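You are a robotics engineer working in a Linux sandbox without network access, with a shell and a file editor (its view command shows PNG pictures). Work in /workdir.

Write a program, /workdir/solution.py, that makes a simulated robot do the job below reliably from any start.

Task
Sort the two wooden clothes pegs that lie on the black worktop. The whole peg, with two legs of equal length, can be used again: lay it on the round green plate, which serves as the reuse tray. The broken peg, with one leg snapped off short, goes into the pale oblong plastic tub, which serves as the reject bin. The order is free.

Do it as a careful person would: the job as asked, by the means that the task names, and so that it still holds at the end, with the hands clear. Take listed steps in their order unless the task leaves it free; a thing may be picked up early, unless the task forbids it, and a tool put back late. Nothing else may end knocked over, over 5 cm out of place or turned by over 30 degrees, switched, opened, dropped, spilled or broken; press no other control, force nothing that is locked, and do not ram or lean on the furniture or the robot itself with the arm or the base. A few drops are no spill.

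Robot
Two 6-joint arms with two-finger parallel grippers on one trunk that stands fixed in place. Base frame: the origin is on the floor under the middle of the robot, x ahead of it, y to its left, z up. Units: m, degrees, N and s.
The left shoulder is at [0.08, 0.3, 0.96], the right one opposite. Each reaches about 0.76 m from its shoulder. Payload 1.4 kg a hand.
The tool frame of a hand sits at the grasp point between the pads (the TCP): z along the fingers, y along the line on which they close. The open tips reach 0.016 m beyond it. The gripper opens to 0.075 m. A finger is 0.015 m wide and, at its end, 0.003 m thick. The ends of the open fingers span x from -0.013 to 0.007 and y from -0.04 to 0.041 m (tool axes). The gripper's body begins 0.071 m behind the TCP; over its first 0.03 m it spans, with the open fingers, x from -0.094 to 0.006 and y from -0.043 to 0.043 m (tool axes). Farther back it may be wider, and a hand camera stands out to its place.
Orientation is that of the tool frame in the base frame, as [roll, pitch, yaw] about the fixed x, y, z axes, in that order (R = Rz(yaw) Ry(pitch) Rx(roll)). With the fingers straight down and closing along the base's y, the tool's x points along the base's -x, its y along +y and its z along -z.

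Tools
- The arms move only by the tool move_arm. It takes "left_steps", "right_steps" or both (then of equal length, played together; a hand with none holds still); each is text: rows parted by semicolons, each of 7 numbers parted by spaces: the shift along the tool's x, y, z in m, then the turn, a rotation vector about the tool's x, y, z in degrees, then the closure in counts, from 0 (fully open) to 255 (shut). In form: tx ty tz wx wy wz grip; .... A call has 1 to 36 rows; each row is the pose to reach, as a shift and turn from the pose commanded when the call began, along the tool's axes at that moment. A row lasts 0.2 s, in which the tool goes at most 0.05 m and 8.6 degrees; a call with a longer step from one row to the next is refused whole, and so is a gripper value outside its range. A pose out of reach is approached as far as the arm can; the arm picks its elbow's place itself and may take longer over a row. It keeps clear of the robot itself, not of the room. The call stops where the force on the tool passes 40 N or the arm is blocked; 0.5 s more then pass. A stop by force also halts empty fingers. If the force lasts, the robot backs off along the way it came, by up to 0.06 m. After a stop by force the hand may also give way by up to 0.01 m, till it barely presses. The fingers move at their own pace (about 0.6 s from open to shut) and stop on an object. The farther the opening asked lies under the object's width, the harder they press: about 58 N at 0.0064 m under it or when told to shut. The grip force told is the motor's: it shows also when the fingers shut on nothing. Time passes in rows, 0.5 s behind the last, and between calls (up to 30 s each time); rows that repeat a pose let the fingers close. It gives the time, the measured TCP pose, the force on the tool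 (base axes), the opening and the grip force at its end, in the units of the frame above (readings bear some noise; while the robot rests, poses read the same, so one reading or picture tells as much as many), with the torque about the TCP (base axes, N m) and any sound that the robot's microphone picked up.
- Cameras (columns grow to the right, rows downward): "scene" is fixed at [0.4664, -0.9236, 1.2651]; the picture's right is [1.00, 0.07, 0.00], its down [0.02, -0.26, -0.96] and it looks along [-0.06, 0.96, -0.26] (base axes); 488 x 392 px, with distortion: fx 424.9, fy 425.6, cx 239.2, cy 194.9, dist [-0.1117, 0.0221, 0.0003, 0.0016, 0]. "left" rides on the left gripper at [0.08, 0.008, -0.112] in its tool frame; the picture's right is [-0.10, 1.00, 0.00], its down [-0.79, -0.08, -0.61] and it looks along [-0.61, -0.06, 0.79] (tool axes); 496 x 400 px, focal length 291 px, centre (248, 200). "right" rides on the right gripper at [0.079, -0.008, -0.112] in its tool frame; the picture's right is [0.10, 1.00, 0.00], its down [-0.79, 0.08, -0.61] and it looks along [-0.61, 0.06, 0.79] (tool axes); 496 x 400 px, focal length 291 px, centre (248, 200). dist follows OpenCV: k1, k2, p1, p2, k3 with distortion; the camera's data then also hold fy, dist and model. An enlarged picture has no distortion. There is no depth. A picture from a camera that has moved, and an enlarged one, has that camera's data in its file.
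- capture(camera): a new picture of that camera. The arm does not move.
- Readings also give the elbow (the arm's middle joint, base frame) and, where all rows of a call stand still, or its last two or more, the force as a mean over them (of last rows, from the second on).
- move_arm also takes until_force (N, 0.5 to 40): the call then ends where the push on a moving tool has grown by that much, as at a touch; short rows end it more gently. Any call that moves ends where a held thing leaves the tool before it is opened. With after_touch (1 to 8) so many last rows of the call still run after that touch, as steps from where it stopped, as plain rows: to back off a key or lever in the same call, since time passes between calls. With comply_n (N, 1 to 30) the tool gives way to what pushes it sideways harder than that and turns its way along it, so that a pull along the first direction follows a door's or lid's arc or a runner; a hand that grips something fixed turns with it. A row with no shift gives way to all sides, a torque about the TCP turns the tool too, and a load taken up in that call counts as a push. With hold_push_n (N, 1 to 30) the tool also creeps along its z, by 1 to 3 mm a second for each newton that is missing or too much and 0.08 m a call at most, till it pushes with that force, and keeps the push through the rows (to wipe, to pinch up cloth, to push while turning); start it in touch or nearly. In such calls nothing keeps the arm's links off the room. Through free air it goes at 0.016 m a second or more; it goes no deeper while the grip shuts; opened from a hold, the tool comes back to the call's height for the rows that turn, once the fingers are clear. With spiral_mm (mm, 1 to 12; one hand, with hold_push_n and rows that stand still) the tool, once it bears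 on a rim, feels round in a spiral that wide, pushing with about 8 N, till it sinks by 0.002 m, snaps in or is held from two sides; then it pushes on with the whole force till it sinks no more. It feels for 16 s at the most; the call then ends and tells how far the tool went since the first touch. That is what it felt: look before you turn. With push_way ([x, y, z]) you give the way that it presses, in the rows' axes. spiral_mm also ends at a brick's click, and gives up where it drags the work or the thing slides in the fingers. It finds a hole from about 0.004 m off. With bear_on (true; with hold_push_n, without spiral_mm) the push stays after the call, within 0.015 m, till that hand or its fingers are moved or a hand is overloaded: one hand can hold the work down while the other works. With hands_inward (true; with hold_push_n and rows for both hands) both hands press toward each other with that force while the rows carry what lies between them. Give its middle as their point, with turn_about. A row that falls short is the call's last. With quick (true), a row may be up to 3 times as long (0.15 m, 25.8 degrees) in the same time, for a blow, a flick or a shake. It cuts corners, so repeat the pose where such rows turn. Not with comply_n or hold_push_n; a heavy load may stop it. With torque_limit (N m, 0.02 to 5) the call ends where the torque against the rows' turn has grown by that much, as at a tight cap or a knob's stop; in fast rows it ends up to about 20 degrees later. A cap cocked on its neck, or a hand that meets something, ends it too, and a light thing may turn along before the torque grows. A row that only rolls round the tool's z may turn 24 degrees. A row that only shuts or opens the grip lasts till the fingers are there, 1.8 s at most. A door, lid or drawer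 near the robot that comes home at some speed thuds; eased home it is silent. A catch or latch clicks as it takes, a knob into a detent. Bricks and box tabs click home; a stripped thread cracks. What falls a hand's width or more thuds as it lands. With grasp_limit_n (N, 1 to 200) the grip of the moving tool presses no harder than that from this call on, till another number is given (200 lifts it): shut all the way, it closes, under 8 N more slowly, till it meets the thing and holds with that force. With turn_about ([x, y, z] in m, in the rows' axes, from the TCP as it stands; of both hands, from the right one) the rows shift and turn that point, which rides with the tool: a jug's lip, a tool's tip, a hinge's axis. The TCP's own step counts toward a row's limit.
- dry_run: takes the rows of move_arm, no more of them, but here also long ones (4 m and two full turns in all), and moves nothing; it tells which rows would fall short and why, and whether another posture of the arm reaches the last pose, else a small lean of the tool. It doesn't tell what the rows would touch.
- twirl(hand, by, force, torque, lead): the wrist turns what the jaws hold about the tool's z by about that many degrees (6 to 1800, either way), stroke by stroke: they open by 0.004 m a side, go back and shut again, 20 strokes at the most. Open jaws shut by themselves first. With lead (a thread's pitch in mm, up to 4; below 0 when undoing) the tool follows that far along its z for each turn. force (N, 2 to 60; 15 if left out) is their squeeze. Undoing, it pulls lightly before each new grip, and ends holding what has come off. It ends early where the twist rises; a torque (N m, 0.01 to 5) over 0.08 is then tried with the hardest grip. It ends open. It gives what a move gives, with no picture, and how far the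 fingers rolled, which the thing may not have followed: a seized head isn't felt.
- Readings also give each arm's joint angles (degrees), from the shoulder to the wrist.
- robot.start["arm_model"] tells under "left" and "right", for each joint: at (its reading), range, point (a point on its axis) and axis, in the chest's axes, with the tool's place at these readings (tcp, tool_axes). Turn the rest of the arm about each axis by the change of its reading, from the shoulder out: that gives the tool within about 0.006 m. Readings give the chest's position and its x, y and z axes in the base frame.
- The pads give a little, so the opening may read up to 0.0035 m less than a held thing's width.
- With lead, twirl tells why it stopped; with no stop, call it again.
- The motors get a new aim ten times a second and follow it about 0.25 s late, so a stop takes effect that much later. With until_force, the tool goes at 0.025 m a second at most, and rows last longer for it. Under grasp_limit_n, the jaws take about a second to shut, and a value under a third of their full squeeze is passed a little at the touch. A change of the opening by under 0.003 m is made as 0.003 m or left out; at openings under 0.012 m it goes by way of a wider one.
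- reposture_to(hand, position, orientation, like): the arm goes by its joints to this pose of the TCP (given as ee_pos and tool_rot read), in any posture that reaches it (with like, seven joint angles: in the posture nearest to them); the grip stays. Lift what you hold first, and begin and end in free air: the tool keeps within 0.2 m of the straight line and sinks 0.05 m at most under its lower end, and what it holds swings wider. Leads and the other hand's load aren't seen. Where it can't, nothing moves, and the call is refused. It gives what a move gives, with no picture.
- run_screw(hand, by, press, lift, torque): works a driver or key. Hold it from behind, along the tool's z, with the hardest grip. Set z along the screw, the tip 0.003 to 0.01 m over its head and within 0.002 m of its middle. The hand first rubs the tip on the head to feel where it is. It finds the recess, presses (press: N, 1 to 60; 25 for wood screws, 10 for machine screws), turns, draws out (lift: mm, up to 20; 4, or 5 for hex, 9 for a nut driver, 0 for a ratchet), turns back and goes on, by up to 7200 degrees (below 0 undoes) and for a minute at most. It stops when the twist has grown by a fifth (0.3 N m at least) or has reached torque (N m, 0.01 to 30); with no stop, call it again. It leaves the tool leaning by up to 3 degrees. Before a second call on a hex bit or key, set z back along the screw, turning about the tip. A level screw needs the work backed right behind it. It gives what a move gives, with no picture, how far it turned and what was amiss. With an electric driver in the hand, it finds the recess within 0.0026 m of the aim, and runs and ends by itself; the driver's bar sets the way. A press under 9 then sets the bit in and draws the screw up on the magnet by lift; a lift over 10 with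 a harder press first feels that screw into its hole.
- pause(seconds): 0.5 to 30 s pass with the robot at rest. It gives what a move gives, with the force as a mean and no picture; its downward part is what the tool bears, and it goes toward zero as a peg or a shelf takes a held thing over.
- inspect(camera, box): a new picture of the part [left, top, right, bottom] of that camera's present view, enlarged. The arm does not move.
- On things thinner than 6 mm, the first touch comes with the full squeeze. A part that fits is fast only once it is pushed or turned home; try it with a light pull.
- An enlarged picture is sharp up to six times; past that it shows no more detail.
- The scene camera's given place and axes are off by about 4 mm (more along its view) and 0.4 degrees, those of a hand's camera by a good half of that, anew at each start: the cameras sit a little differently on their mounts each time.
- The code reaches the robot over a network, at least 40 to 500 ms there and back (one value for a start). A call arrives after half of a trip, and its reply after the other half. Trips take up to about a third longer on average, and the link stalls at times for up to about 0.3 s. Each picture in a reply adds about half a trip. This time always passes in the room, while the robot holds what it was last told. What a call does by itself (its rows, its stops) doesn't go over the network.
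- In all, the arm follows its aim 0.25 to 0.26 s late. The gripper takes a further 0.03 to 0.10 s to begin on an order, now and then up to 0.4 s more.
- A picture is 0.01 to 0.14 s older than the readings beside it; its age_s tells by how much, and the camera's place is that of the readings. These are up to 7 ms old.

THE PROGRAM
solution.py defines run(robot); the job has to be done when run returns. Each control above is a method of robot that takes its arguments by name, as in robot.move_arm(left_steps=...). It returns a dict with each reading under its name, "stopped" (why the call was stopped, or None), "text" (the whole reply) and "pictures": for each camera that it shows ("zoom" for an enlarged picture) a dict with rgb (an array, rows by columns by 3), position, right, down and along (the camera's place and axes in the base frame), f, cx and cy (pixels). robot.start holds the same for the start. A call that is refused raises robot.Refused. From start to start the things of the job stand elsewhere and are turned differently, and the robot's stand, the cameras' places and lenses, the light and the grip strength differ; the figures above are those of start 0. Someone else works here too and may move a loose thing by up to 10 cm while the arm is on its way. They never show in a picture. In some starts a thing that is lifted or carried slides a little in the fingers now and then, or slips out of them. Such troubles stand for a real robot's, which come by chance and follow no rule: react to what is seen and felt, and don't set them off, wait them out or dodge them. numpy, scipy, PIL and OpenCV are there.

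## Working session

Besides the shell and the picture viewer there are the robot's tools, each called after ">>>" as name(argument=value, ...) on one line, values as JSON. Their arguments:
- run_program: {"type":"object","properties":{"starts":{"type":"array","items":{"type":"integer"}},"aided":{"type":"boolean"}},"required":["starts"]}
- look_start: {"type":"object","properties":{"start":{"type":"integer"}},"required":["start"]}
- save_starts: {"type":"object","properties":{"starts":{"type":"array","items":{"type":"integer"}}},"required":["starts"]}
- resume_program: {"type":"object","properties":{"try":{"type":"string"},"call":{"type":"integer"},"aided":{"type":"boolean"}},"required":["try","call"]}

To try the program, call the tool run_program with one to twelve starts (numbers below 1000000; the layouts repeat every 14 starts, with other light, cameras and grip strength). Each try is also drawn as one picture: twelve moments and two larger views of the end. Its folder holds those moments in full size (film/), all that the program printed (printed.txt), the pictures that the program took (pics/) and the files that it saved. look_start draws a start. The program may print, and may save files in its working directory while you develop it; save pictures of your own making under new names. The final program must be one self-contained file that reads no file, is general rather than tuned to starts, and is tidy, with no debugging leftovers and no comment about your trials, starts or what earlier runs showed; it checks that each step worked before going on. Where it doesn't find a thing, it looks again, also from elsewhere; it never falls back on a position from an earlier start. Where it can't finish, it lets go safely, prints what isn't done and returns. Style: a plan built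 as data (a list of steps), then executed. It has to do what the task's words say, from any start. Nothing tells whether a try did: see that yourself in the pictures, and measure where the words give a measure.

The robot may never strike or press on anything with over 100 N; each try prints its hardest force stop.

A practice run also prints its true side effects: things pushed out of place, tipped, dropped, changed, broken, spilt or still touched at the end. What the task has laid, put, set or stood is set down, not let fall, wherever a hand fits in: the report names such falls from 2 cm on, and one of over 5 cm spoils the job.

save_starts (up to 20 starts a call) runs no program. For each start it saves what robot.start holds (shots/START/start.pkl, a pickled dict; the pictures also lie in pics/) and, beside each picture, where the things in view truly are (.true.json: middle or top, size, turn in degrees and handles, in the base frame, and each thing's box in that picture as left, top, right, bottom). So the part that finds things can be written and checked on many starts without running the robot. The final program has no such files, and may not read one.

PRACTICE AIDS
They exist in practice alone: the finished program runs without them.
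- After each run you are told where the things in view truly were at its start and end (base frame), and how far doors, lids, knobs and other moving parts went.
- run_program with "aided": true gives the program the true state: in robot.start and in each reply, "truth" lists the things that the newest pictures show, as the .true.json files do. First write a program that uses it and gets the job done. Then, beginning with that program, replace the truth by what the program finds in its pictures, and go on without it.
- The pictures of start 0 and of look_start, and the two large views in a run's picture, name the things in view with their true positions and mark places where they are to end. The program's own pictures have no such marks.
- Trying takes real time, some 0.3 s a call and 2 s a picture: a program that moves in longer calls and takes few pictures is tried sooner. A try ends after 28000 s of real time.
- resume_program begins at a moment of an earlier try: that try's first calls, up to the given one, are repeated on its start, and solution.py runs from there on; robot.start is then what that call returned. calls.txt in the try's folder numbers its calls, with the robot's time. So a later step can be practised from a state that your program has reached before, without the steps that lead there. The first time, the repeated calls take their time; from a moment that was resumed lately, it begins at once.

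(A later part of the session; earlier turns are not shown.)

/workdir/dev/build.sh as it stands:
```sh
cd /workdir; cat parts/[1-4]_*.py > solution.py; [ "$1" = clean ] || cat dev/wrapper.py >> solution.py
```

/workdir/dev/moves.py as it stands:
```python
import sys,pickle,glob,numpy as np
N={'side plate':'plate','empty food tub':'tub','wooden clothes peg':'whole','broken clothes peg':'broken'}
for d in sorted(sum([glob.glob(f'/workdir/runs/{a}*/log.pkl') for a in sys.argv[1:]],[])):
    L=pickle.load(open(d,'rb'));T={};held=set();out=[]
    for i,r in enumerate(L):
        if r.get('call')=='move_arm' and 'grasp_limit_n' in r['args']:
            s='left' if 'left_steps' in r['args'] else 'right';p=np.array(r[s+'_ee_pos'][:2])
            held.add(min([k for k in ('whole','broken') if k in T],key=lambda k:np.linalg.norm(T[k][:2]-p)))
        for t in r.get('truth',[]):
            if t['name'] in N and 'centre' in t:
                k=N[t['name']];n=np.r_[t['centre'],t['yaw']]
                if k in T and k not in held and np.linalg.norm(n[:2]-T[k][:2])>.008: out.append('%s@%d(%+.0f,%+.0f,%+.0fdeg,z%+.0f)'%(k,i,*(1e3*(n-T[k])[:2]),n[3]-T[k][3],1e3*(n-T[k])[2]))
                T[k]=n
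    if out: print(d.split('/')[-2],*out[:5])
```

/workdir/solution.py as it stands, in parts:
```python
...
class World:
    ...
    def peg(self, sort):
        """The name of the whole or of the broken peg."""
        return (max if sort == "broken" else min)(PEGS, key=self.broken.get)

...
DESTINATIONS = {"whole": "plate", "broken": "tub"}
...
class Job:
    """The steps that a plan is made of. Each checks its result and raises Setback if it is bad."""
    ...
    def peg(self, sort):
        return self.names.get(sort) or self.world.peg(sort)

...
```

```bash
cd /workdir && export OMP_NUM_THREADS=1 OPENBLAS_NUM_THREADS=1 && cat dev/plantest.py | cut -c1-260; echo ----; cat dev/mc.py | cut -c1-260; time python dev/plantest.py | cut -c1-220
```

```text
import pickle,json,time,types
exec(''.join(open(f'/workdir/parts/{n}.py').read() for n in('1_geometry','2_vision','3_motion','4_job')))
N={'side plate':'plate','empty food tub':'tub','wooden clothes peg':'first peg','broken clothes peg':'second peg'}
def layout(i):
    T={}
    for j in(i,i+14):
        for c in('scene','left','right'):
            try:
                for t in json.load(open(f'/workdir/shots/{j}/pics/000_{c}.true.json'))['things']:
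                    if t['name'] in N: T[N[t['name']]]=np.r_[(t.get('centre') or t['top'])[:2],np.radians(t['yaw'])]
            except FileNotFoundError: pass
    return T
def ang(arm,q):
    f=arm.pose(q)[1];return 'h%4.0f p%3.0f r%3.0f'%(np.degrees(np.arctan2(-f[0,1],f[1,1])),np.degrees(np.arctan2(-f[2,0],-f[2,2])),np.degrees(np.arcsin(f[2,1])))
def mkjob(i,T):
    job=Job(types.SimpleNamespace(start=pickle.load(open(f'/workdir/shots/{i}/start.pkl','rb'))))
    for k,v in T.items(): job.world.reset(k,v,[.001]*3);job.world.known.add(k)
    return job
if __name__=='__main__':
  for i in range(14):
    T=layout(i);job=mkjob(i,T)
    if len(T)<4: print(i,'missing',T.keys());continue
    for peg,v in(('first peg','plate'),('second peg','tub')):
        res=[]
        for arm in job.arms:
            t0=time.process_time();g=arm.plan_grasp(peg,v);l=g and arm.plan_laying(v,arm.peg_in_fingers(g.down))
            if l: res.append((g.cost+l.cost,'%2d %5s %s grasp c%4.1f %s (up %s) yaw%4.0f o%.0f | lay c%4.1f %s (up %s) gap %.0f %.1fs'%(i,v,arm.side[0],g.cost,ang(arm,g.down),ang(arm,g.above),np.degrees(T[peg][2]),g.opening*1e3,l.cost,ang(arm,l.down),ang(arm,l
        print(min(res)[1] if res else (i,v,'NONE'),len(res))
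----
import sys
exec(open('/workdir/dev/plantest.py').read().split("if __name__")[0])
def foot(n,p):
    return placed(VESSELS[n].ring(0,0) if n in VESSELS else spaced([(-.036,-.007,0),(.036,-.007,0),(.036,.007,0),(-.036,.007,0),(-.036,-.007,0)],8),p)
def gap(T,n):
    f=foot(n,T[n]);g=[]
    for m in T:
        if m==n: continue
        if m in VESSELS: g.append(VESSELS[m].beyond_rim(T[m],f).min())
        elif n in VESSELS: g.append(VESSELS[n].beyond_rim(T[n],foot(m,T[m])).min())
        else: g.append(np.linalg.norm(f[:,None]-foot(m,T[m])[None],axis=2).min())
    return min(g),f[:,0].min(),f[:,0].max()
def one(k):
    rng=np.random.default_rng(k);i=k%14
    for _ in range(200):
        T=layout(i);n=rng.choice(['first peg','second peg','tub','plate'],p=[.3,.3,.3,.1]);a=rng.uniform(0,6.28);d=rng.uniform(.05,.1)
        T[n]=T[n]+[d*np.cos(a),d*np.sin(a),rng.normal(0,.15)];g,x0,x1=gap(T,n)
        if g>.012 and x0>.335 and x1<.74: break
    job=mkjob(i,T);out=[]
    for peg,v in(('first peg','plate'),('second peg','tub')):
        res=[];why=''
        for arm in job.arms:
            gr=arm.plan_grasp(peg,v);l=gr and arm.plan_laying(v,arm.peg_in_fingers(gr.down))
            why+='G' if not gr else 'L' if not l else '+'
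            if l: res.append((gr.cost+l.cost,gr.cost,l.cost))
        if not res or min(res)[0]>25: out.append('k%d lay%d moved %s %s gap %.0f: %s %s %s'%(k,i,n,np.round(T[n]*[1,1,57.3],3).tolist(),g*1e3,v,why,np.round(min(res),0) if res else 'NONE'))
    return out
if __name__=='__main__':
    from multiprocessing import Pool
    R=Pool(2).map(one,range(int(sys.argv[1])))
    for o in R:
        for x in o: print(x)
 0 plate l grasp c 1.2 h -18 p 30 r -0 (up h -18 p 30 r -0) yaw 162 o40 | lay c 1.6 h -38 p 33 r -0 (up h -38 p 36 r -0) gap 13 0.2s 2
 0   tub r grasp c 1.1 h -17 p 15 r -0 (up h -17 p 15 r  0) yaw -17 o40 | lay c 4.6 h  79 p 16 r -0 (up h  79 p 16 r -0) gap 18 0.3s 1
 1 plate l grasp c 0.8 h -36 p 30 r  0 (up h -36 p 30 r  0) yaw 144 o40 | lay c 1.8 h -27 p 32 r -0 (up h -27 p 32 r  0) gap 13 0.2s 2
 1   tub r grasp c 1.2 h -20 p 22 r  0 (up h -20 p 22 r  0) yaw -20 o40 | lay c 2.5 h  31 p 24 r  0 (up h  31 p 27 r -1) gap 17 0.4s 1
 2 plate l grasp c 2.4 h  80 p 15 r -0 (up h  80 p 15 r -0) yaw  80 o40 | lay c 1.6 h -15 p 16 r  0 (up h -15 p 16 r  0) gap 12 0.2s 1
 2   tub r grasp c 3.2 h -59 p 30 r  0 (up h -56 p 31 r  7) yaw 121 o40 | lay c 9.3 h  -2 p 34 r  1 (up h  -0 p 42 r  3) gap 10 0.3s 2
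 3 plate l grasp c 3.7 h -86 p 15 r  3 (up h -85 p 16 r  8) yaw  94 o40 | lay c 1.6 h -31 p 16 r -0 (up h -31 p 16 r -0) gap 12 0.2s 1
 3   tub r grasp c 1.6 h  -7 p 22 r -0 (up h  -7 p 22 r  0) yaw  -7 o40 | lay c 2.8 h  -2 p 24 r -0 (up h  -2 p 25 r  0) gap 16 0.3s 1
 4 plate r grasp c 2.2 h 100 p 22 r -0 (up h 100 p 23 r -1) yaw 100 o40 | lay c 1.7 h  22 p 24 r -0 (up h  22 p 24 r  0) gap 13 0.2s 2
 4   tub r grasp c 2.4 h  26 p 22 r  0 (up h  25 p 25 r -3) yaw-154 o40 | lay c 2.8 h -22 p 16 r  0 (up h -22 p 16 r  0) gap 18 0.3s 1
 5 plate l grasp c 1.5 h  19 p 22 r -0 (up h  19 p 22 r -0) yaw  19 o40 | lay c 1.4 h -30 p 24 r  0 (up h -30 p 25 r -0) gap 13 0.2s 2
 5   tub r grasp c 3.6 h  86 p 15 r -0 (up h  86 p 15 r -0) yaw  96 o40 | lay c 6.8 h  31 p 16 r -0 (up h  31 p 18 r -1) gap 12 0.3s 1
 6 plate l grasp c 2.6 h -90 p 15 r  0 (up h -90 p 15 r  0) yaw -90 o40 | lay c 1.3 h -34 p 16 r  0 (up h -34 p 18 r  0) gap 12 0.2s 2
 6   tub r grasp c 3.1 h -79 p 15 r  0 (up h -79 p 15 r  0) yaw 101 o40 | lay c 7.2 h -28 p 16 r  0 (up h -28 p 17 r  1) gap 12 0.3s 1
 7 plate l grasp c 0.7 h   9 p 15 r -0 (up h   9 p 15 r -0) yaw-171 o40 | lay c 1.3 h -25 p 16 r -0 (up h -25 p 18 r -0) gap 12 0.2s 2
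 7   tub r grasp c 2.7 h -76 p 15 r  0 (up h -76 p 15 r  0) yaw -76 o40 | lay c 4.4 h  81 p 16 r -0 (up h  81 p 17 r -2) gap 17 0.3s 2
 8 plate l grasp c 1.0 h  17 p 22 r -0 (up h  17 p 22 r -0) yaw  17 o40 | lay c 1.2 h -37 p 24 r -0 (up h -37 p 24 r  0) gap 13 0.2s 1
 8   tub r grasp c 1.9 h  52 p 22 r -0 (up h  52 p 22 r -0) yaw-128 o40 | lay c 5.0 h -38 p 16 r  0 (up h -38 p 20 r  4) gap 16 0.3s 2
 9 plate l grasp c 3.3 h-108 p 30 r  0 (up h-106 p 30 r  4) yaw  72 o40 | lay c 1.5 h -37 p 32 r -0 (up h -37 p 34 r  0) gap 13 0.2s 2
 9   tub r grasp c 2.8 h -61 p 22 r  0 (up h -61 p 22 r  0) yaw -61 o40 | lay c 2.3 h  -7 p 24 r -0 (up h  -7 p 24 r  0) gap 16 0.3s 1
10 plate l grasp c 1.1 h -43 p 30 r  0 (up h -43 p 30 r  0) yaw 137 o40 | lay c 1.6 h -40 p 32 r -0 (up h -40 p 36 r -0) gap 13 0.2s 2
10   tub r grasp c 2.4 h -53 p 15 r  0 (up h -53 p 15 r  0) yaw -53 o40 | lay c 3.6 h  45 p 16 r -0 (up h  40 p 16 r -2) gap 17 0.3s 1
11 plate l grasp c 2.8 h  58 p 30 r -0 (up h  58 p 30 r -0) yaw-122 o40 | lay c 1.2 h -33 p 32 r -0 (up h -33 p 32 r  0) gap 13 0.2s 2
11   tub r grasp c 1.5 h  -5 p 30 r  0 (up h  -5 p 30 r  0) yaw 175 o40 | lay c 7.5 h   8 p 27 r  0 (up h   8 p 36 r  0) gap 11 0.3s 1
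12 plate l grasp c 1.0 h   2 p 15 r -0 (up h   2 p 15 r -0) yaw   2 o40 | lay c 1.6 h -32 p 18 r  0 (up h -32 p 22 r  0) gap 13 0.2s 2
12   tub r grasp c 1.7 h -16 p 15 r  0 (up h -16 p 15 r  0) yaw -16 o40 | lay c 2.8 h -16 p 16 r  0 (up h -15 p 22 r  3) gap 17 0.3s 2
13 plate l grasp c 2.1 h -75 p 22 r  0 (up h -75 p 22 r  0) yaw -75 o40 | lay c 1.7 h -11 p 24 r -0 (up h -11 p 24 r  0) gap 13 0.2s 2
13   tub r grasp c 1.8 h  77 p 22 r -0 (up h  77 p 22 r -0) yaw-103 o40 | lay c 3.5 h -18 p 24 r -0 (up h -17 p 27 r  1) gap 16 0.3s 2
real	0m14.201s
user	0m13.896s
sys	0m0.291s
```

```bash
cd /workdir && export OMP_NUM_THREADS=1 OPENBLAS_NUM_THREADS=1 && cat > dev/mkresume.py <<'E'
# practice only: build a solution.py that carries on from a look of an earlier try (whole peg already laid)
import pickle,sys,os
run,i=sys.argv[1],int(sys.argv[2])
L=pickle.load(open('/workdir/runs/%s/log.pkl'%run,'rb'))
base={k:L[0][k] for k in ('arm_model','chest position','chest axes')}
world=[r['world'] for r in L[i+1:] if 'world' in r][0]
os.system('sh /workdir/dev/build.sh')
open('/workdir/solution.py','a').write('''
_init=Job.__init__
def _resumed(job,robot):
    robot.start.update(%r); _init(job,robot); job.world.__dict__.update(_pk.loads(%r))
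    job.names={s:job.world.peg(s) for s in DESTINATIONS}; job.arm=job.arms[1]
Job.__init__=_resumed
_plan=build_plan
def build_plan(): return _plan()[6:]
'''%(base,world))
E
python dev/mkresume.py 017_start32 36; (python dev/mc.py 420 > /tmp/mc.txt 2>&1 &)
```

```text
(no output)
```

>>> resume_program(try="017_start32", call=36, aided=true)

```text
start 32: the program ran to its end; ended at 139 s after 45 calls; force stops 0; side effects: none; picture: runs/022_start32/film.png
truly, at the start (base frame, m): wooden clothes peg middle [0.411, 0.047, 0.914], turned 100.0 degrees; side plate top [0.529, -0.115, 0.915], turned 87.0 degrees; broken clothes peg middle [0.538, -0.446, 0.915], turned -154.0 degrees; empty food tub middle [0.432, -0.311, 0.94], turned -25.0 degrees; double oven main temperature dial middle [0.35, 0.475, 0.798], turned to 0.0 degrees (shut 0.0, open 260.0); double oven main function dial middle [0.35, 0.575, 0.798], turned to 0.0 degrees (shut 0.0, open 180.0)
truly, at the end (base frame, m): wooden clothes peg middle [0.532, -0.114, 0.919], turned 23.0 degrees; side plate top [0.529, -0.115, 0.915], turned 87.0 degrees; broken clothes peg middle [0.46, -0.372, 0.919], turned 150.0 degrees; empty food tub middle [0.45, -0.371, 0.94], turned -25.0 degrees; hob front left knob middle [0.46, 0.4, 0.93], turned to 0.0 degrees (shut 0.0, open 160.0); hob back left knob middle [0.577, 0.4, 0.93], turned to 0.0 degrees (shut 0.0, open 160.0); side plate middle [0.529, -0.115, 0.921], turned 87.0 degrees
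truly, parts that move: double oven main temperature dial turns from 0 (shut) to 260 (open) degrees: 0 at the start, 0 to 0 on the way, 0 at the end; double oven main function dial turns from 0 (shut) to 180 (open) degrees: 0 at the start, 0 to 0 on the way, 0 at the end; pan top drawer slides from 0 (shut) to 445 (open) mm: 0 at the start, 0 to 0 on the way, 0 at the end; hob front left knob turns from 0 (shut) to 160 (open) degrees: 0 at the start, 0 to 0 on the way, 0 at the end; hob back left knob turns from 0 (shut) to 160 (open) degrees: 0 at the start, 0 to 0 on the way, 0 at the end; kettle lid turns from 0 (shut) to 82 (open) degrees: -0 at the start, -0 to -0 on the way, -0 at the end; kettle switch turns from 0 (shut) to 14 (open) degrees: 0 at the start, 0 to 0 on the way, 0 at the end; brew head clamp lever turns from 0 (shut) to 80 (open) degrees: 0 at the start, 0 to 0 on the way, 0 at the end
Done: the whole peg to the plate.
Done: the broken peg to the tub.
```

```bash
cd /workdir && export OMP_NUM_THREADS=1 OPENBLAS_NUM_THREADS=1 && sh dev/build.sh clean; sed -E 's/ (pl|fi)\([^)]*\)//g' runs/022_start32/notes.txt | cut -c1-160 | head -24; python dev/moves.py 022; cat /tmp/mc.txt | cut -c1-170; pgrep -f mc.py
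```

```text
  0   0.0 done find broken right
  2  67.6 look r [ 0.523 -0.441  0.996] se(0.537,-0.440,-153|100 85 91 s0 b0.41)
  4  73.1 look r [ 0.255 -0.309  1.111] tu(0.453,-0.368,-25|100 99 96 s3)
  6  78.4 look r [ 0.522 -0.45   0.996] tu(0.455,-0.371,-25|57 98 88 s1) se(0.535,-0.441,-154|100 95 92 s0 b0.57)
  8  81.0 look r [ 0.528 -0.451  0.976] tu(0.455,-0.372,-25|50 96 86 s1) se(0.535,-0.441,-154|100 94 92 s0 b0.65)
 10  83.4 look r [ 0.531 -0.445  0.951] tu(0.456,-0.373,-25|39 97 86 s1) se(0.535,-0.441,-154|100 97 90 s0 b0.81)
 12  85.2 look r [ 0.535 -0.44   0.928] tu(0.453,-0.371,-24|30 100 89 s1) se(0.537,-0.444,-154|89 94 79 s0 b1.33)
 15  90.2 touch h=3.8 xy err [1.6 0.6] pitch 38 roll -1 head 48 cost 15.2 F [-1.1, -0.3, 4.1]
 16  92.2 grip 0.0 -> 0.013
 17  95.7 done pick broken right
 19 103.3 look r [ 0.404 -0.352  1.   ] tu(0.450,-0.360,156|83 95 94 s0)
 19 103.3 done carry broken right
 21 105.9 look r [ 0.45  -0.36   1.002] tu(0.450,-0.360,155|50 100 92 s0)
 23 108.0 look r [ 0.452 -0.361  0.981] tu(0.451,-0.360,155|54 100 91 s0)
 25 109.9 look r [ 0.452 -0.361  0.953] tu(0.451,-0.360,156|84 91 89 s0)
 27 111.7 look r [ 0.454 -0.36   0.934] tu(0.451,-0.359,156|81 93 90 s0)
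 32 118.7 touch h=-2.8 xy err [ 9.5 -2.2] pitch 35 roll 1 head -29 cost 4.4 F [3.8, -0.4, 7.6]
 33 118.7 look r [ 0.462 -0.363  0.916] tu(0.452,-0.360,156|81 82 92 s1)
 34 120.2 grip 0.027 -> 0.0268
 35 123.0 done lay broken right
 37 124.4 look r [ 0.453 -0.361  1.014] tu(0.451,-0.362,155|53 100 91 s0) se(0.460,-0.362,151|88 90 88 s0 b0.50)
 37 124.4 done confirm broken right
 39 128.4 look r [ 0.262 -0.157  1.109] tu(0.450,-0.364,156|48 93 94 s0)
 41 131.4 look r [ 0.252 -0.309  1.11 ] tu(0.448,-0.365,155|100 100 96 s2)
022_start32 tub@1(+25,-64,+1deg,z+0) tub@11(-4,+8,-1deg,z+0)
k58 lay2 moved tub [0.659, -0.069, 173.979] gap 86: tub ++ [47.  3. 44.]
k86 lay2 moved tub [0.655, -0.047, 179.226] gap 93: tub ++ [47.  3. 44.]
k100 lay2 moved tub [0.655, -0.027, 167.757] gap 103: tub ++ [61.  3. 57.]
k114 lay2 moved tub [0.663, -0.063, 180.598] gap 92: tub L+ [48.  3. 45.]
k123 lay11 moved tub [0.669, -0.206, -82.339] gap 92: tub L+ [37.  1. 35.]
k151 lay11 moved tub [0.653, -0.255, -69.79] gap 133: tub L+ [28.  1. 27.]
k160 lay6 moved tub [0.472, -0.234, 91.647] gap 19: tub ++ [28. 19.  9.]
k165 lay11 moved tub [0.652, -0.188, -87.98] gap 67: tub L+ [31.  1. 29.]
k226 lay2 moved tub [0.675, -0.073, 178.329] gap 97: tub L+ [53.  3. 49.]
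k282 lay2 moved tub [0.657, -0.042, 159.192] gap 99: tub ++ [68.  3. 65.]
k338 lay2 moved tub [0.666, -0.039, 170.952] gap 106: tub ++ [61.  3. 58.]
k361 lay11 moved tub [0.677, -0.254, -86.435] gap 137: tub L+ [38.  1. 36.]
k397 lay5 moved second peg [0.44, -0.323, 100.344] gap 22: tub G+ [26. 17.  9.]
```

```bash
cd /workdir && sh dev/build.sh && cat > dev/summary.py <<'E'
# per try: setbacks, touches, how far the vessels were shifted, where the pegs ended
import sys,glob,pickle,re,numpy as np
N={'side plate':'plate','empty food tub':'tub','wooden clothes peg':'whole','broken clothes peg':'broken'}
for d in sorted(sum([glob.glob(f'/workdir/runs/{a}*/notes.txt') for a in sys.argv[1:]],[])):
    t=open(d).read()
    print(d.split('/')[-2],'touch',re.findall(r'touch h=(\S+)',t),'cost',re.findall(r'cost (\S+)',t),'xy',[round(float(np.hypot(*map(float,m.split())))) for m in re.findall(r'xy err \[(.*?)\]',t)],*re.findall(r'(\d+) +\S+ !! (\w+)',t))
E
```

```text
(no output)
```

>>> run_program(starts=[42,43,44,45,46,47,48,49,50,51,52,53], aided=true)

```text
start 42: the program ran to its end; ended at 179 s after 83 calls; force stops 0; side effects: none; picture: runs/023_start42/film.png
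truly, at the start (base frame, m): wooden clothes peg middle [0.433, 0.091, 0.914], turned 162.0 degrees; side plate top [0.52, -0.061, 0.915], turned -90.0 degrees; broken clothes peg middle [0.43, -0.386, 0.915], turned -17.0 degrees; empty food tub middle [0.416, -0.242, 0.94], turned -102.0 degrees; hob front left knob middle [0.46, 0.4, 0.93], turned to 0.0 degrees (shut 0.0, open 160.0); double oven main temperature dial middle [0.35, 0.475, 0.798], turned to 0.0 degrees (shut 0.0, open 260.0); hob back left knob middle [0.577, 0.4, 0.93], turned to 0.0 degrees (shut 0.0, open 160.0); double oven main function dial middle [0.35, 0.575, 0.798], turned to 0.0 degrees (shut 0.0, open 180.0); hob back right knob middle [0.693, 0.4, 0.93], turned to 0.0 degrees (shut 0.0, open 160.0); side plate middle [0.52, -0.061, 0.921], turned -90.0 degrees
truly, at the end (base frame, m): wooden clothes peg middle [0.526, -0.067, 0.919], turned 141.0 degrees; side plate top [0.52, -0.061, 0.915], turned -90.0 degrees; broken clothes peg middle [0.416, -0.243, 0.919], turned 79.0 degrees; empty food tub middle [0.413, -0.241, 0.94], turned -102.0 degrees; hob front left knob middle [0.46, 0.4, 0.93], turned to 0.0 degrees (shut 0.0, open 160.0); hob back left knob middle [0.577, 0.4, 0.93], turned to 0.0 degrees (shut 0.0, open 160.0); side plate middle [0.52, -0.061, 0.921], turned -90.0 degrees
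truly, parts that move: hob front left knob turns from 0 (shut) to 160 (open) degrees: 0 at the start, 0 to 0 on the way, 0 at the end; double oven main temperature dial turns from 0 (shut) to 260 (open) degrees: 0 at the start, 0 to 0 on the way, 0 at the end; hob back left knob turns from 0 (shut) to 160 (open) degrees: 0 at the start, 0 to 0 on the way, 0 at the end; double oven main function dial turns from 0 (shut) to 180 (open) degrees: 0 at the start, 0 to 0 on the way, 0 at the end; hob back right knob turns from 0 (shut) to 160 (open) degrees: 0 at the start, 0 to 0 on the way, 0 at the end; pan top drawer slides from 0 (shut) to 445 (open) mm: 0 at the start, 0 to 0 on the way, 0 at the end; kettle lid turns from 0 (shut) to 82 (open) degrees: -0 at the start, -0 to -0 on the way, -0 at the end; kettle switch turns from 0 (shut) to 14 (open) degrees: 0 at the start, 0 to 0 on the way, 0 at the end
pick: the peg is no longer where the hand is going
Done: the whole peg to the plate.
Done: the broken peg to the tub.

start 43: the program ran to its end; ended at 154 s after 78 calls; force stops 0; side effects: none; picture: runs/023_start43/film.png
truly, at the start (base frame, m): wooden clothes peg middle [0.404, 0.22, 0.914], turned 144.0 degrees; side plate top [0.558, 0.044, 0.915], turned 99.0 degrees; broken clothes peg middle [0.413, -0.227, 0.915], turned -20.0 degrees; empty food tub middle [0.553, -0.203, 0.94], turned -149.0 degrees; side plate middle [0.558, 0.044, 0.921], turned 99.0 degrees; pan top drawer middle [0.619, 0.091, 0.744], slid to 0.0 (shut 0.0, open 0.445)
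truly, at the end (base frame, m): wooden clothes peg middle [0.559, 0.043, 0.919], turned 152.0 degrees; side plate top [0.558, 0.044, 0.915], turned 99.0 degrees; broken clothes peg middle [0.552, -0.203, 0.919], turned 32.0 degrees; empty food tub middle [0.553, -0.203, 0.94], turned -149.0 degrees; hob front left knob middle [0.51, 0.6, 0.93], turned to 0.0 degrees (shut 0.0, open 160.0)
truly, parts that move: pan top drawer slides from 0 (shut) to 445 (open) mm: 0 at the start, 0 to 0 on the way, 0 at the end; hob front left knob turns from 0 (shut) to 160 (open) degrees: 0 at the start, 0 to 0 on the way, 0 at the end; hob back left knob turns from 0 (shut) to 160 (open) degrees: 0 at the start, 0 to 0 on the way, 0 at the end; pan middle drawer slides from 0 (shut) to 445 (open) mm: 0 at the start, 0 to 0 on the way, 0 at the end; kettle lid turns from 0 (shut) to 82 (open) degrees: -0 at the start, -0 to -0 on the way, -0 at the end; kettle switch turns from 0 (shut) to 14 (open) degrees: 0 at the start, 0 to 0 on the way, 0 at the end; brew head clamp lever turns from 0 (shut) to 80 (open) degrees: 0 at the start, 0 to 0 on the way, 0 at the end
Done: the whole peg to the plate.
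Done: the broken peg to the tub.

start 44: the program ran to its end; ended at 158 s after 79 calls; force stops 0; side effects: none; picture: runs/023_start44/film.png
truly, at the start (base frame, m): wooden clothes peg middle [0.442, 0.388, 0.914], turned 80.0 degrees; side plate top [0.442, 0.198, 0.915], turned -168.0 degrees; broken clothes peg middle [0.503, -0.131, 0.915], turned 121.0 degrees; empty food tub middle [0.618, -0.119, 0.94], turned 173.0 degrees; hob front left knob middle [0.46, 0.5, 0.93], turned to 0.0 degrees (shut 0.0, open 160.0); double oven main temperature dial middle [0.35, 0.575, 0.798], turned to 0.0 degrees (shut 0.0, open 260.0); double oven main function dial middle [0.35, 0.675, 0.798], turned to 0.0 degrees (shut 0.0, open 180.0); hob back left knob middle [0.577, 0.5, 0.93], turned to 0.0 degrees (shut 0.0, open 160.0); side plate middle [0.442, 0.198, 0.921], turned -168.0 degrees
truly, at the end (base frame, m): wooden clothes peg middle [0.446, 0.196, 0.919], turned -16.0 degrees; side plate top [0.442, 0.198, 0.915], turned -168.0 degrees; broken clothes peg middle [0.617, -0.117, 0.919], turned 180.0 degrees; empty food tub middle [0.62, -0.119, 0.94], turned 173.0 degrees; side plate middle [0.442, 0.198, 0.921], turned -168.0 degrees; hob front left knob middle [0.46, 0.5, 0.93], turned to 0.0 degrees (shut 0.0, open 160.0); hob back left knob middle [0.577, 0.5, 0.93], turned to 0.0 degrees (shut 0.0, open 160.0)
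truly, parts that move: hob front left knob turns from 0 (shut) to 160 (open) degrees: 0 at the start, 0 to 0 on the way, 0 at the end; double oven main temperature dial turns from 0 (shut) to 260 (open) degrees: 0 at the start, 0 to 0 on the way, 0 at the end; double oven main function dial turns from 0 (shut) to 180 (open) degrees: 0 at the start, 0 to 0 on the way, 0 at the end; hob back left knob turns from 0 (shut) to 160 (open) degrees: 0 at the start, 0 to 0 on the way, 0 at the end; hob back right knob turns from 0 (shut) to 160 (open) degrees: 0 at the start, 0 to 0 on the way, 0 at the end; hob front right knob turns from 0 (shut) to 160 (open) degrees: 0 at the start, 0 to 0 on the way, 0 at the end; pan top drawer slides from 0 (shut) to 445 (open) mm: 0 at the start, 0 to 0 on the way, 0 at the end; kettle lid turns from 0 (shut) to 82 (open) degrees: -0 at the start, -0 to -0 on the way, -0 at the end
Done: the whole peg to the plate.
Done: the broken peg to the tub.

start 45: the program ran to its end; ended at 138 s after 78 calls; force stops 0; side effects: none; picture: runs/023_start45/film.png
truly, at the start (base frame, m): wooden clothes peg middle [0.552, 0.269, 0.914], turned 94.0 degrees; side plate top [0.467, 0.055, 0.915], turned -79.0 degrees; broken clothes peg middle [0.451, -0.118, 0.915], turned -7.0 degrees; empty food tub middle [0.554, -0.231, 0.94], turned 0.0 degrees; side plate middle [0.467, 0.055, 0.921], turned -79.0 degrees; pan top drawer middle [0.619, 0.091, 0.744], slid to 0.0 (shut 0.0, open 0.445)
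truly, at the end (base frame, m): wooden clothes peg middle [0.471, 0.052, 0.919], turned 150.0 degrees; side plate top [0.467, 0.055, 0.915], turned -79.0 degrees; broken clothes peg middle [0.553, -0.231, 0.919], turned -1.0 degrees; empty food tub middle [0.555, -0.232, 0.94], turned 0.0 degrees; side plate middle [0.467, 0.055, 0.921], turned -79.0 degrees; hob front left knob middle [0.51, 0.6, 0.93], turned to 0.0 degrees (shut 0.0, open 160.0)
truly, parts that move: pan top drawer slides from 0 (shut) to 445 (open) mm: 0 at the start, 0 to 0 on the way, 0 at the end; hob front left knob turns from 0 (shut) to 160 (open) degrees: 0 at the start, 0 to 0 on the way, 0 at the end; hob back left knob turns from 0 (shut) to 160 (open) degrees: 0 at the start, 0 to 0 on the way, 0 at the end; hob back right knob turns from 0 (shut) to 160 (open) degrees: 0 at the start, 0 to 0 on the way, 0 at the end; hob front right knob turns from 0 (shut) to 160 (open) degrees: 0 at the start, 0 to 0 on the way, 0 at the end; kettle lid turns from 0 (shut) to 82 (open) degrees: -0 at the start, -0 to -0 on the way, -0 at the end; kettle switch turns from 0 (shut) to 14 (open) degrees: 0 at the start, 0 to 0 on the way, 0 at the end; brew head clamp lever turns from 0 (shut) to 80 (open) degrees: 0 at the start, 0 to 0 on the way, 0 at the end
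Done: the whole peg to the plate.
Done: the broken peg to the tub.

start 46: the program ran to its end; ended at 174 s after 87 calls; force stops 0; side effects: none; picture: runs/023_start46/film.png
truly, at the start (base frame, m): wooden clothes peg middle [0.411, 0.047, 0.914], turned 100.0 degrees; side plate top [0.529, -0.115, 0.915], turned 87.0 degrees; broken clothes peg middle [0.538, -0.446, 0.915], turned -154.0 degrees; empty food tub middle [0.432, -0.311, 0.94], turned -25.0 degrees; hob front left knob middle [0.46, 0.4, 0.93], turned to 0.0 degrees (shut 0.0, open 160.0); double oven main temperature dial middle [0.35, 0.475, 0.798], turned to 0.0 degrees (shut 0.0, open 260.0); hob back left knob middle [0.577, 0.4, 0.93], turned to 0.0 degrees (shut 0.0, open 160.0); double oven main function dial middle [0.35, 0.575, 0.798], turned to 0.0 degrees (shut 0.0, open 180.0); hob back right knob middle [0.693, 0.4, 0.93], turned to 0.0 degrees (shut 0.0, open 160.0)
truly, at the end (base frame, m): wooden clothes peg middle [0.533, -0.118, 0.919], turned 23.0 degrees; side plate top [0.529, -0.115, 0.915], turned 87.0 degrees; broken clothes peg middle [0.438, -0.316, 0.919], turned 158.0 degrees; empty food tub middle [0.433, -0.311, 0.94], turned -25.0 degrees; hob front left knob middle [0.46, 0.4, 0.93], turned to 0.0 degrees (shut 0.0, open 160.0); hob back left knob middle [0.577, 0.4, 0.93], turned to 0.0 degrees (shut 0.0, open 160.0); side plate middle [0.529, -0.115, 0.921], turned 87.0 degrees
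truly, parts that move: hob front left knob turns from 0 (shut) to 160 (open) degrees: 0 at the start, 0 to 0 on the way, 0 at the end; double oven main temperature dial turns from 0 (shut) to 260 (open) degrees: 0 at the start, 0 to 0 on the way, 0 at the end; hob back left knob turns from 0 (shut) to 160 (open) degrees: 0 at the start, 0 to 0 on the way, 0 at the end; double oven main function dial turns from 0 (shut) to 180 (open) degrees: 0 at the start, 0 to 0 on the way, 0 at the end; hob back right knob turns from 0 (shut) to 160 (open) degrees: 0 at the start, 0 to 0 on the way, 0 at the end; pan top drawer slides from 0 (shut) to 445 (open) mm: 0 at the start, 0 to 0 on the way, 0 at the end; kettle lid turns from 0 (shut) to 82 (open) degrees: -0 at the start, -0 to -0 on the way, -0 at the end; brew head clamp lever turns from 0 (shut) to 80 (open) degrees: 0 at the start, 0 to 0 on the way, 0 at the end
pick: the peg is no longer where the hand is going
Done: the whole peg to the plate.
Done: the broken peg to the tub.

start 47: the program ran to its end; ended at 139 s after 77 calls; force stops 0; side effects: none; picture: runs/023_start47/film.png
truly, at the start (base frame, m): wooden clothes peg middle [0.377, 0.17, 0.914], turned 19.0 degrees; side plate top [0.52, 0.038, 0.915], turned -90.0 degrees; broken clothes peg middle [0.42, -0.249, 0.915], turned 96.0 degrees; empty food tub middle [0.522, -0.292, 0.94], turned 91.0 degrees; hob front left knob middle [0.46, 0.55, 0.93], turned to 0.0 degrees (shut 0.0, open 160.0); side plate middle [0.52, 0.038, 0.921], turned -90.0 degrees; wooden canister lid middle [0.7, 0.154, 1.034], turned -90.0 degrees; orange canister middle [0.7, 0.154, 0.971], turned -76.0 degrees
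truly, at the end (base frame, m): wooden clothes peg middle [0.519, 0.038, 0.919], turned -30.0 degrees; side plate top [0.52, 0.038, 0.915], turned -90.0 degrees; broken clothes peg middle [0.518, -0.295, 0.919], turned -150.0 degrees; empty food tub middle [0.522, -0.292, 0.94], turned 91.0 degrees; hob front left knob middle [0.46, 0.55, 0.93], turned to 0.0 degrees (shut 0.0, open 160.0); side plate middle [0.52, 0.038, 0.921], turned -90.0 degrees
truly, parts that move: hob front left knob turns from 0 (shut) to 160 (open) degrees: 0 at the start, 0 to 0 on the way, 0 at the end; pan top drawer slides from 0 (shut) to 445 (open) mm: 0 at the start, 0 to 0 on the way, 0 at the end; hob back left knob turns from 0 (shut) to 160 (open) degrees: 0 at the start, 0 to 0 on the way, 0 at the end; kettle lid turns from 0 (shut) to 82 (open) degrees: -0 at the start, -0 to -0 on the way, -0 at the end; kettle switch turns from 0 (shut) to 14 (open) degrees: 0 at the start, 0 to 0 on the way, 0 at the end; brew head clamp lever turns from 0 (shut) to 80 (open) degrees: 0 at the start, 0 to 0 on the way, 0 at the end; brew head seal slides from 0 (shut) to 12 (open) mm: 0 at the start, 0 to 0 on the way, 0 at the end
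Done: the whole peg to the plate.
Done: the broken peg to the tub.

start 48: the program ran to its end; ended at 127 s after 76 calls; force stops 0; side effects: none; picture: runs/023_start48/film.png
truly, at the start (base frame, m): wooden clothes peg middle [0.374, 0.197, 0.914], turned -90.0 degrees; side plate top [0.465, 0.022, 0.915], turned 80.0 degrees; broken clothes peg middle [0.391, -0.249, 0.915], turned 101.0 degrees; empty food tub middle [0.516, -0.285, 0.94], turned 93.0 degrees; hob front left knob middle [0.46, 0.35, 0.93], turned to 0.0 degrees (shut 0.0, open 160.0); double oven main temperature dial middle [0.35, 0.425, 0.798], turned to 0.0 degrees (shut 0.0, open 260.0); hob back left knob middle [0.577, 0.35, 0.93], turned to 0.0 degrees (shut 0.0, open 160.0); double oven main function dial middle [0.35, 0.525, 0.798], turned to 0.0 degrees (shut 0.0, open 180.0); side plate middle [0.465, 0.022, 0.921], turned 80.0 degrees; wooden canister lid middle [0.7, 0.206, 1.034], turned -90.0 degrees; orange canister middle [0.7, 0.206, 0.971], turned -76.0 degrees; wooden canister lid middle [0.7, 0.107, 1.034], turned -90.0 degrees; orange canister middle [0.7, 0.107, 0.971], turned -76.0 degrees
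truly, at the end (base frame, m): wooden clothes peg middle [0.462, 0.022, 0.919], turned -35.0 degrees; side plate top [0.465, 0.022, 0.915], turned 80.0 degrees; broken clothes peg middle [0.515, -0.287, 0.919], turned 151.0 degrees; empty food tub middle [0.516, -0.287, 0.94], turned 93.0 degrees; hob front left knob middle [0.46, 0.35, 0.93], turned to 0.0 degrees (shut 0.0, open 160.0); hob back left knob middle [0.577, 0.35, 0.93], turned to 0.0 degrees (shut 0.0, open 160.0); side plate middle [0.465, 0.022, 0.921], turned 80.0 degrees
truly, parts that move: hob front left knob turns from 0 (shut) to 160 (open) degrees: 0 at the start, 0 to 0 on the way, 0 at the end; double oven main temperature dial turns from 0 (shut) to 260 (open) degrees: 0 at the start, 0 to 0 on the way, 0 at the end; hob back left knob turns from 0 (shut) to 160 (open) degrees: 0 at the start, 0 to 0 on the way, 0 at the end; double oven main function dial turns from 0 (shut) to 180 (open) degrees: 0 at the start, 0 to 0 on the way, 0 at the end; hob back right knob turns from 0 (shut) to 160 (open) degrees: 0 at the start, 0 to 0 on the way, 0 at the end; pan top drawer slides from 0 (shut) to 445 (open) mm: 0 at the start, 0 to 0 on the way, 0 at the end; kettle lid turns from 0 (shut) to 82 (open) degrees: -0 at the start, -0 to -0 on the way, -0 at the end; kettle switch turns from 0 (shut) to 14 (open) degrees: 0 at the start, 0 to 0 on the way, 0 at the end
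Done: the whole peg to the plate.
Done: the broken peg to the tub.

start 49: the program ran to its end; ended at 168 s after 89 calls; force stops 0; side effects: none; picture: runs/023_start49/film.png
truly, at the start (base frame, m): wooden clothes peg middle [0.424, 0.221, 0.914], turned -171.0 degrees; side plate top [0.505, 0.088, 0.915], turned 173.0 degrees; broken clothes peg middle [0.355, -0.293, 0.915], turned -76.0 degrees; empty food tub middle [0.47, -0.139, 0.94], turned 84.0 degrees; hob front left knob middle [0.46, 0.4, 0.93], turned to 0.0 degrees (shut 0.0, open 160.0); double oven main temperature dial middle [0.35, 0.475, 0.798], turned to 0.0 degrees (shut 0.0, open 260.0); hob back left knob middle [0.577, 0.4, 0.93], turned to 0.0 degrees (shut 0.0, open 160.0); side plate middle [0.505, 0.088, 0.921], turned 173.0 degrees; double oven main function dial middle [0.35, 0.575, 0.798], turned to 0.0 degrees (shut 0.0, open 180.0); wooden canister lid middle [0.7, 0.262, 1.034], turned -90.0 degrees; orange canister middle [0.7, 0.262, 0.971], turned -76.0 degrees; wooden canister lid middle [0.7, 0.163, 1.034], turned -90.0 degrees; orange canister middle [0.7, 0.163, 0.971], turned -76.0 degrees
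truly, at the end (base frame, m): wooden clothes peg middle [0.506, 0.091, 0.919], turned 154.0 degrees; side plate top [0.505, 0.088, 0.915], turned 173.0 degrees; broken clothes peg middle [0.47, -0.143, 0.919], turned -100.0 degrees; empty food tub middle [0.468, -0.138, 0.94], turned 84.0 degrees; hob front left knob middle [0.46, 0.4, 0.93], turned to 0.0 degrees (shut 0.0, open 160.0); hob back left knob middle [0.577, 0.4, 0.93], turned to 0.0 degrees (shut 0.0, open 160.0); side plate middle [0.505, 0.088, 0.921], turned 173.0 degrees
truly, parts that move: hob front left knob turns from 0 (shut) to 160 (open) degrees: 0 at the start, 0 to 0 on the way, 0 at the end; double oven main temperature dial turns from 0 (shut) to 260 (open) degrees: 0 at the start, 0 to 0 on the way, 0 at the end; hob back left knob turns from 0 (shut) to 160 (open) degrees: 0 at the start, 0 to 0 on the way, 0 at the end; double oven main function dial turns from 0 (shut) to 180 (open) degrees: 0 at the start, 0 to 0 on the way, 0 at the end; hob back right knob turns from 0 (shut) to 160 (open) degrees: 0 at the start, 0 to 0 on the way, 0 at the end; pan top drawer slides from 0 (shut) to 445 (open) mm: 0 at the start, 0 to 0 on the way, 0 at the end; hob front right knob turns from 0 (shut) to 160 (open) degrees: 0 at the start, 0 to 0 on the way, 0 at the end; kettle lid turns from 0 (shut) to 82 (open) degrees: -0 at the start, -0 to -0 on the way, -0 at the end
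pick: the peg is no longer where the hand is going
Done: the whole peg to the plate.
Done: the broken peg to the tub.

start 50: the program ran to its end; ended at 149 s after 78 calls; force stops 0; side effects: none; picture: runs/023_start50/film.png
truly, at the start (base frame, m): wooden clothes peg middle [0.535, 0.195, 0.914], turned 17.0 degrees; side plate top [0.472, -0.006, 0.915], turned -97.0 degrees; broken clothes peg middle [0.383, -0.21, 0.915], turned -128.0 degrees; empty food tub middle [0.517, -0.205, 0.94], turned 134.0 degrees; side plate middle [0.472, -0.006, 0.921], turned -97.0 degrees; wooden canister lid middle [0.7, 0.176, 1.034], turned -90.0 degrees; orange canister middle [0.7, 0.176, 0.971], turned -76.0 degrees; pan top drawer middle [0.569, 0.141, 0.744], slid to 0.0 (shut 0.0, open 0.445); steel frothing jug middle [0.636, -0.583, 0.993], turned -90.0 degrees; brew head seal middle [0.64, -0.603, 1.103], slid to 0.0 (shut 0.0, open 0.012); brew head clamp lever middle [0.655, -0.513, 1.182], turned to 0.0 degrees (shut 0.0, open 80.0)
truly, at the end (base frame, m): wooden clothes peg middle [0.475, -0.011, 0.919], turned -37.0 degrees; side plate top [0.472, -0.006, 0.915], turned -97.0 degrees; broken clothes peg middle [0.515, -0.203, 0.919], turned 133.0 degrees; empty food tub middle [0.516, -0.207, 0.94], turned 134.0 degrees; espresso machine power button middle [0.576, -0.561, 1.162], slid to -0.0 (shut 0.0, open 0.003); side plate middle [0.472, -0.006, 0.921], turned -97.0 degrees; espresso machine single shot button middle [0.576, -0.603, 1.162], slid to -0.0 (shut 0.0, open 0.003)
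truly, parts that move: pan top drawer slides from 0 (shut) to 445 (open) mm: 0 at the start, 0 to 0 on the way, 0 at the end; brew head seal slides from 0 (shut) to 12 (open) mm: 0 at the start, 0 to 0 on the way, 0 at the end; brew head clamp lever turns from 0 (shut) to 80 (open) degrees: 0 at the start, 0 to 0 on the way, 0 at the end; hob front left knob turns from 0 (shut) to 160 (open) degrees: 0 at the start, 0 to 0 on the way, 0 at the end; espresso machine power button slides from 0 (shut) to 3 (open) mm: -0 at the start, -0 to -0 on the way, -0 at the end; espresso machine single shot button slides from 0 (shut) to 3 (open) mm: -0 at the start, -0 to -0 on the way, -0 at the end; kettle lid turns from 0 (shut) to 82 (open) degrees: -0 at the start, -0 to -0 on the way, -0 at the end; kettle switch turns from 0 (shut) to 14 (open) degrees: 0 at the start, 0 to 0 on the way, 0 at the end
Done: the whole peg to the plate.
Done: the broken peg to the tub.

start 51: the program ran to its end; ended at 154 s after 88 calls; force stops 0; side effects: none; picture: runs/023_start51/film.png
truly, at the start (base frame, m): wooden clothes peg middle [0.487, 0.142, 0.914], turned 72.0 degrees; side plate top [0.52, -0.044, 0.915], turned -90.0 degrees; broken clothes peg middle [0.401, -0.26, 0.915], turned -61.0 degrees; empty food tub middle [0.521, -0.272, 0.94], turned 175.0 degrees; hob front left knob middle [0.46, 0.55, 0.93], turned to 0.0 degrees (shut 0.0, open 160.0); hob back left knob middle [0.577, 0.55, 0.93], turned to 0.0 degrees (shut 0.0, open 160.0); espresso machine power button middle [0.576, -0.661, 1.162], slid to -0.0 (shut 0.0, open 0.003); side plate middle [0.52, -0.044, 0.921], turned -90.0 degrees; espresso machine single shot button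 middle [0.576, -0.703, 1.162], slid to -0.0 (shut 0.0, open 0.003)
truly, at the end (base frame, m): wooden clothes peg middle [0.525, -0.046, 0.919], turned 143.0 degrees; side plate top [0.52, -0.044, 0.915], turned -90.0 degrees; broken clothes peg middle [0.517, -0.273, 0.919], turned -6.0 degrees; empty food tub middle [0.521, -0.272, 0.94], turned 175.0 degrees; hob front left knob middle [0.46, 0.55, 0.93], turned to 0.0 degrees (shut 0.0, open 160.0); side plate middle [0.52, -0.044, 0.921], turned -90.0 degrees
truly, parts that move: hob front left knob turns from 0 (shut) to 160 (open) degrees: 0 at the start, 0 to 0 on the way, 0 at the end; hob back left knob turns from 0 (shut) to 160 (open) degrees: 0 at the start, 0 to 0 on the way, 0 at the end; espresso machine power button slides from 0 (shut) to 3 (open) mm: -0 at the start, -0 to -0 on the way, -0 at the end; espresso machine single shot button slides from 0 (shut) to 3 (open) mm: -0 at the start, -0 to -0 on the way, -0 at the end; pan top drawer slides from 0 (shut) to 445 (open) mm: 0 at the start, 0 to 0 on the way, 0 at the end; hob back right knob turns from 0 (shut) to 160 (open) degrees: 0 at the start, 0 to 0 on the way, 0 at the end; kettle lid turns from 0 (shut) to 82 (open) degrees: -0 at the start, -0 to -0 on the way, -0 at the end; kettle switch turns from 0 (shut) to 14 (open) degrees: 0 at the start, 0 to 0 on the way, 0 at the end
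pick: the peg is no longer where the hand is going
Done: the whole peg to the plate.
Done: the broken peg to the tub.

start 52: the program ran to its end; ended at 162 s after 79 calls; force stops 0; side effects: none; picture: runs/023_start52/film.png
truly, at the start (base frame, m): wooden clothes peg middle [0.508, 0.109, 0.914], turned 137.0 degrees; side plate top [0.504, -0.077, 0.915], turned -176.0 degrees; broken clothes peg middle [0.367, -0.223, 0.915], turned -53.0 degrees; empty food tub middle [0.509, -0.343, 0.94], turned -133.0 degrees; hob front left knob middle [0.46, 0.45, 0.93], turned to 0.0 degrees (shut 0.0, open 160.0); double oven main temperature dial middle [0.35, 0.525, 0.798], turned to 0.0 degrees (shut 0.0, open 260.0); wooden canister lid middle [0.7, 0.109, 1.035], turned -90.0 degrees; side plate middle [0.504, -0.077, 0.921], turned -176.0 degrees; orange canister middle [0.7, 0.109, 0.971], turned -76.0 degrees
truly, at the end (base frame, m): wooden clothes peg middle [0.508, -0.081, 0.919], turned 140.0 degrees; side plate top [0.504, -0.077, 0.915], turned -176.0 degrees; broken clothes peg middle [0.508, -0.341, 0.919], turned 45.0 degrees; empty food tub middle [0.509, -0.342, 0.94], turned -133.0 degrees; hob front left knob middle [0.46, 0.45, 0.93], turned to 0.0 degrees (shut 0.0, open 160.0); side plate middle [0.504, -0.077, 0.921], turned -176.0 degrees; hob back left knob middle [0.577, 0.45, 0.93], turned to 0.0 degrees (shut 0.0, open 160.0)
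truly, parts that move: hob front left knob turns from 0 (shut) to 160 (open) degrees: 0 at the start, 0 to 0 on the way, 0 at the end; double oven main temperature dial turns from 0 (shut) to 260 (open) degrees: 0 at the start, 0 to 0 on the way, 0 at the end; hob back left knob turns from 0 (shut) to 160 (open) degrees: 0 at the start, 0 to 0 on the way, 0 at the end; pan top drawer slides from 0 (shut) to 445 (open) mm: 0 at the start, 0 to 0 on the way, 0 at the end; hob back right knob turns from 0 (shut) to 160 (open) degrees: 0 at the start, 0 to 0 on the way, 0 at the end; kettle lid turns from 0 (shut) to 82 (open) degrees: -0 at the start, -0 to -0 on the way, -0 at the end; kettle switch turns from 0 (shut) to 14 (open) degrees: 0 at the start, 0 to 0 on the way, 0 at the end; brew head clamp lever turns from 0 (shut) to 80 (open) degrees: 0 at the start, 0 to 0 on the way, 0 at the end
Done: the whole peg to the plate.
Done: the broken peg to the tub.

start 53: the program ran to its end; ended at 127 s after 77 calls; force stops 0; side effects: none; picture: runs/023_start53/film.png
truly, at the start (base frame, m): wooden clothes peg middle [0.472, 0.159, 0.914], turned -122.0 degrees; side plate top [0.514, 0.003, 0.915], turned -92.0 degrees; broken clothes peg middle [0.418, -0.225, 0.915], turned 175.0 degrees; empty food tub middle [0.611, -0.226, 0.94], turned -84.0 degrees; hob front left knob middle [0.46, 0.5, 0.93], turned to 0.0 degrees (shut 0.0, open 160.0); hob back left knob middle [0.577, 0.5, 0.93], turned to 0.0 degrees (shut 0.0, open 160.0); double oven main temperature dial middle [0.35, 0.575, 0.798], turned to 0.0 degrees (shut 0.0, open 260.0); side plate middle [0.514, 0.003, 0.921], turned -92.0 degrees; wooden canister lid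 middle [0.738, 0.216, 1.034], turned -90.0 degrees; orange canister middle [0.738, 0.216, 0.971], turned -76.0 degrees; hob back right knob middle [0.693, 0.5, 0.93], turned to 0.0 degrees (shut 0.0, open 160.0)
truly, at the end (base frame, m): wooden clothes peg middle [0.518, -0.003, 0.919], turned 146.0 degrees; side plate top [0.514, 0.003, 0.915], turned -92.0 degrees; broken clothes peg middle [0.609, -0.224, 0.919], turned -173.0 degrees; empty food tub middle [0.611, -0.226, 0.94], turned -84.0 degrees; hob front left knob middle [0.46, 0.5, 0.93], turned to 0.0 degrees (shut 0.0, open 160.0); hob back left knob middle [0.577, 0.5, 0.93], turned to 0.0 degrees (shut 0.0, open 160.0)
truly, parts that move: hob front left knob turns from 0 (shut) to 160 (open) degrees: 0 at the start, 0 to 0 on the way, 0 at the end; hob back left knob turns from 0 (shut) to 160 (open) degrees: 0 at the start, 0 to 0 on the way, 0 at the end; double oven main temperature dial turns from 0 (shut) to 260 (open) degrees: 0 at the start, 0 to 0 on the way, 0 at the end; hob back right knob turns from 0 (shut) to 160 (open) degrees: 0 at the start, 0 to 0 on the way, 0 at the end; pan top drawer slides from 0 (shut) to 445 (open) mm: 0 at the start, 0 to 0 on the way, 0 at the end; pan middle drawer slides from 0 (shut) to 445 (open) mm: 0 at the start, 0 to 0 on the way, 0 at the end; kettle lid turns from 0 (shut) to 82 (open) degrees: -0 at the start, -0 to -0 on the way, -0 at the end; kettle switch turns from 0 (shut) to 14 (open) degrees: 0 at the start, 0 to 0 on the way, 0 at the end
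Done: the whole peg to the plate.
Done: the broken peg to the tub.
```

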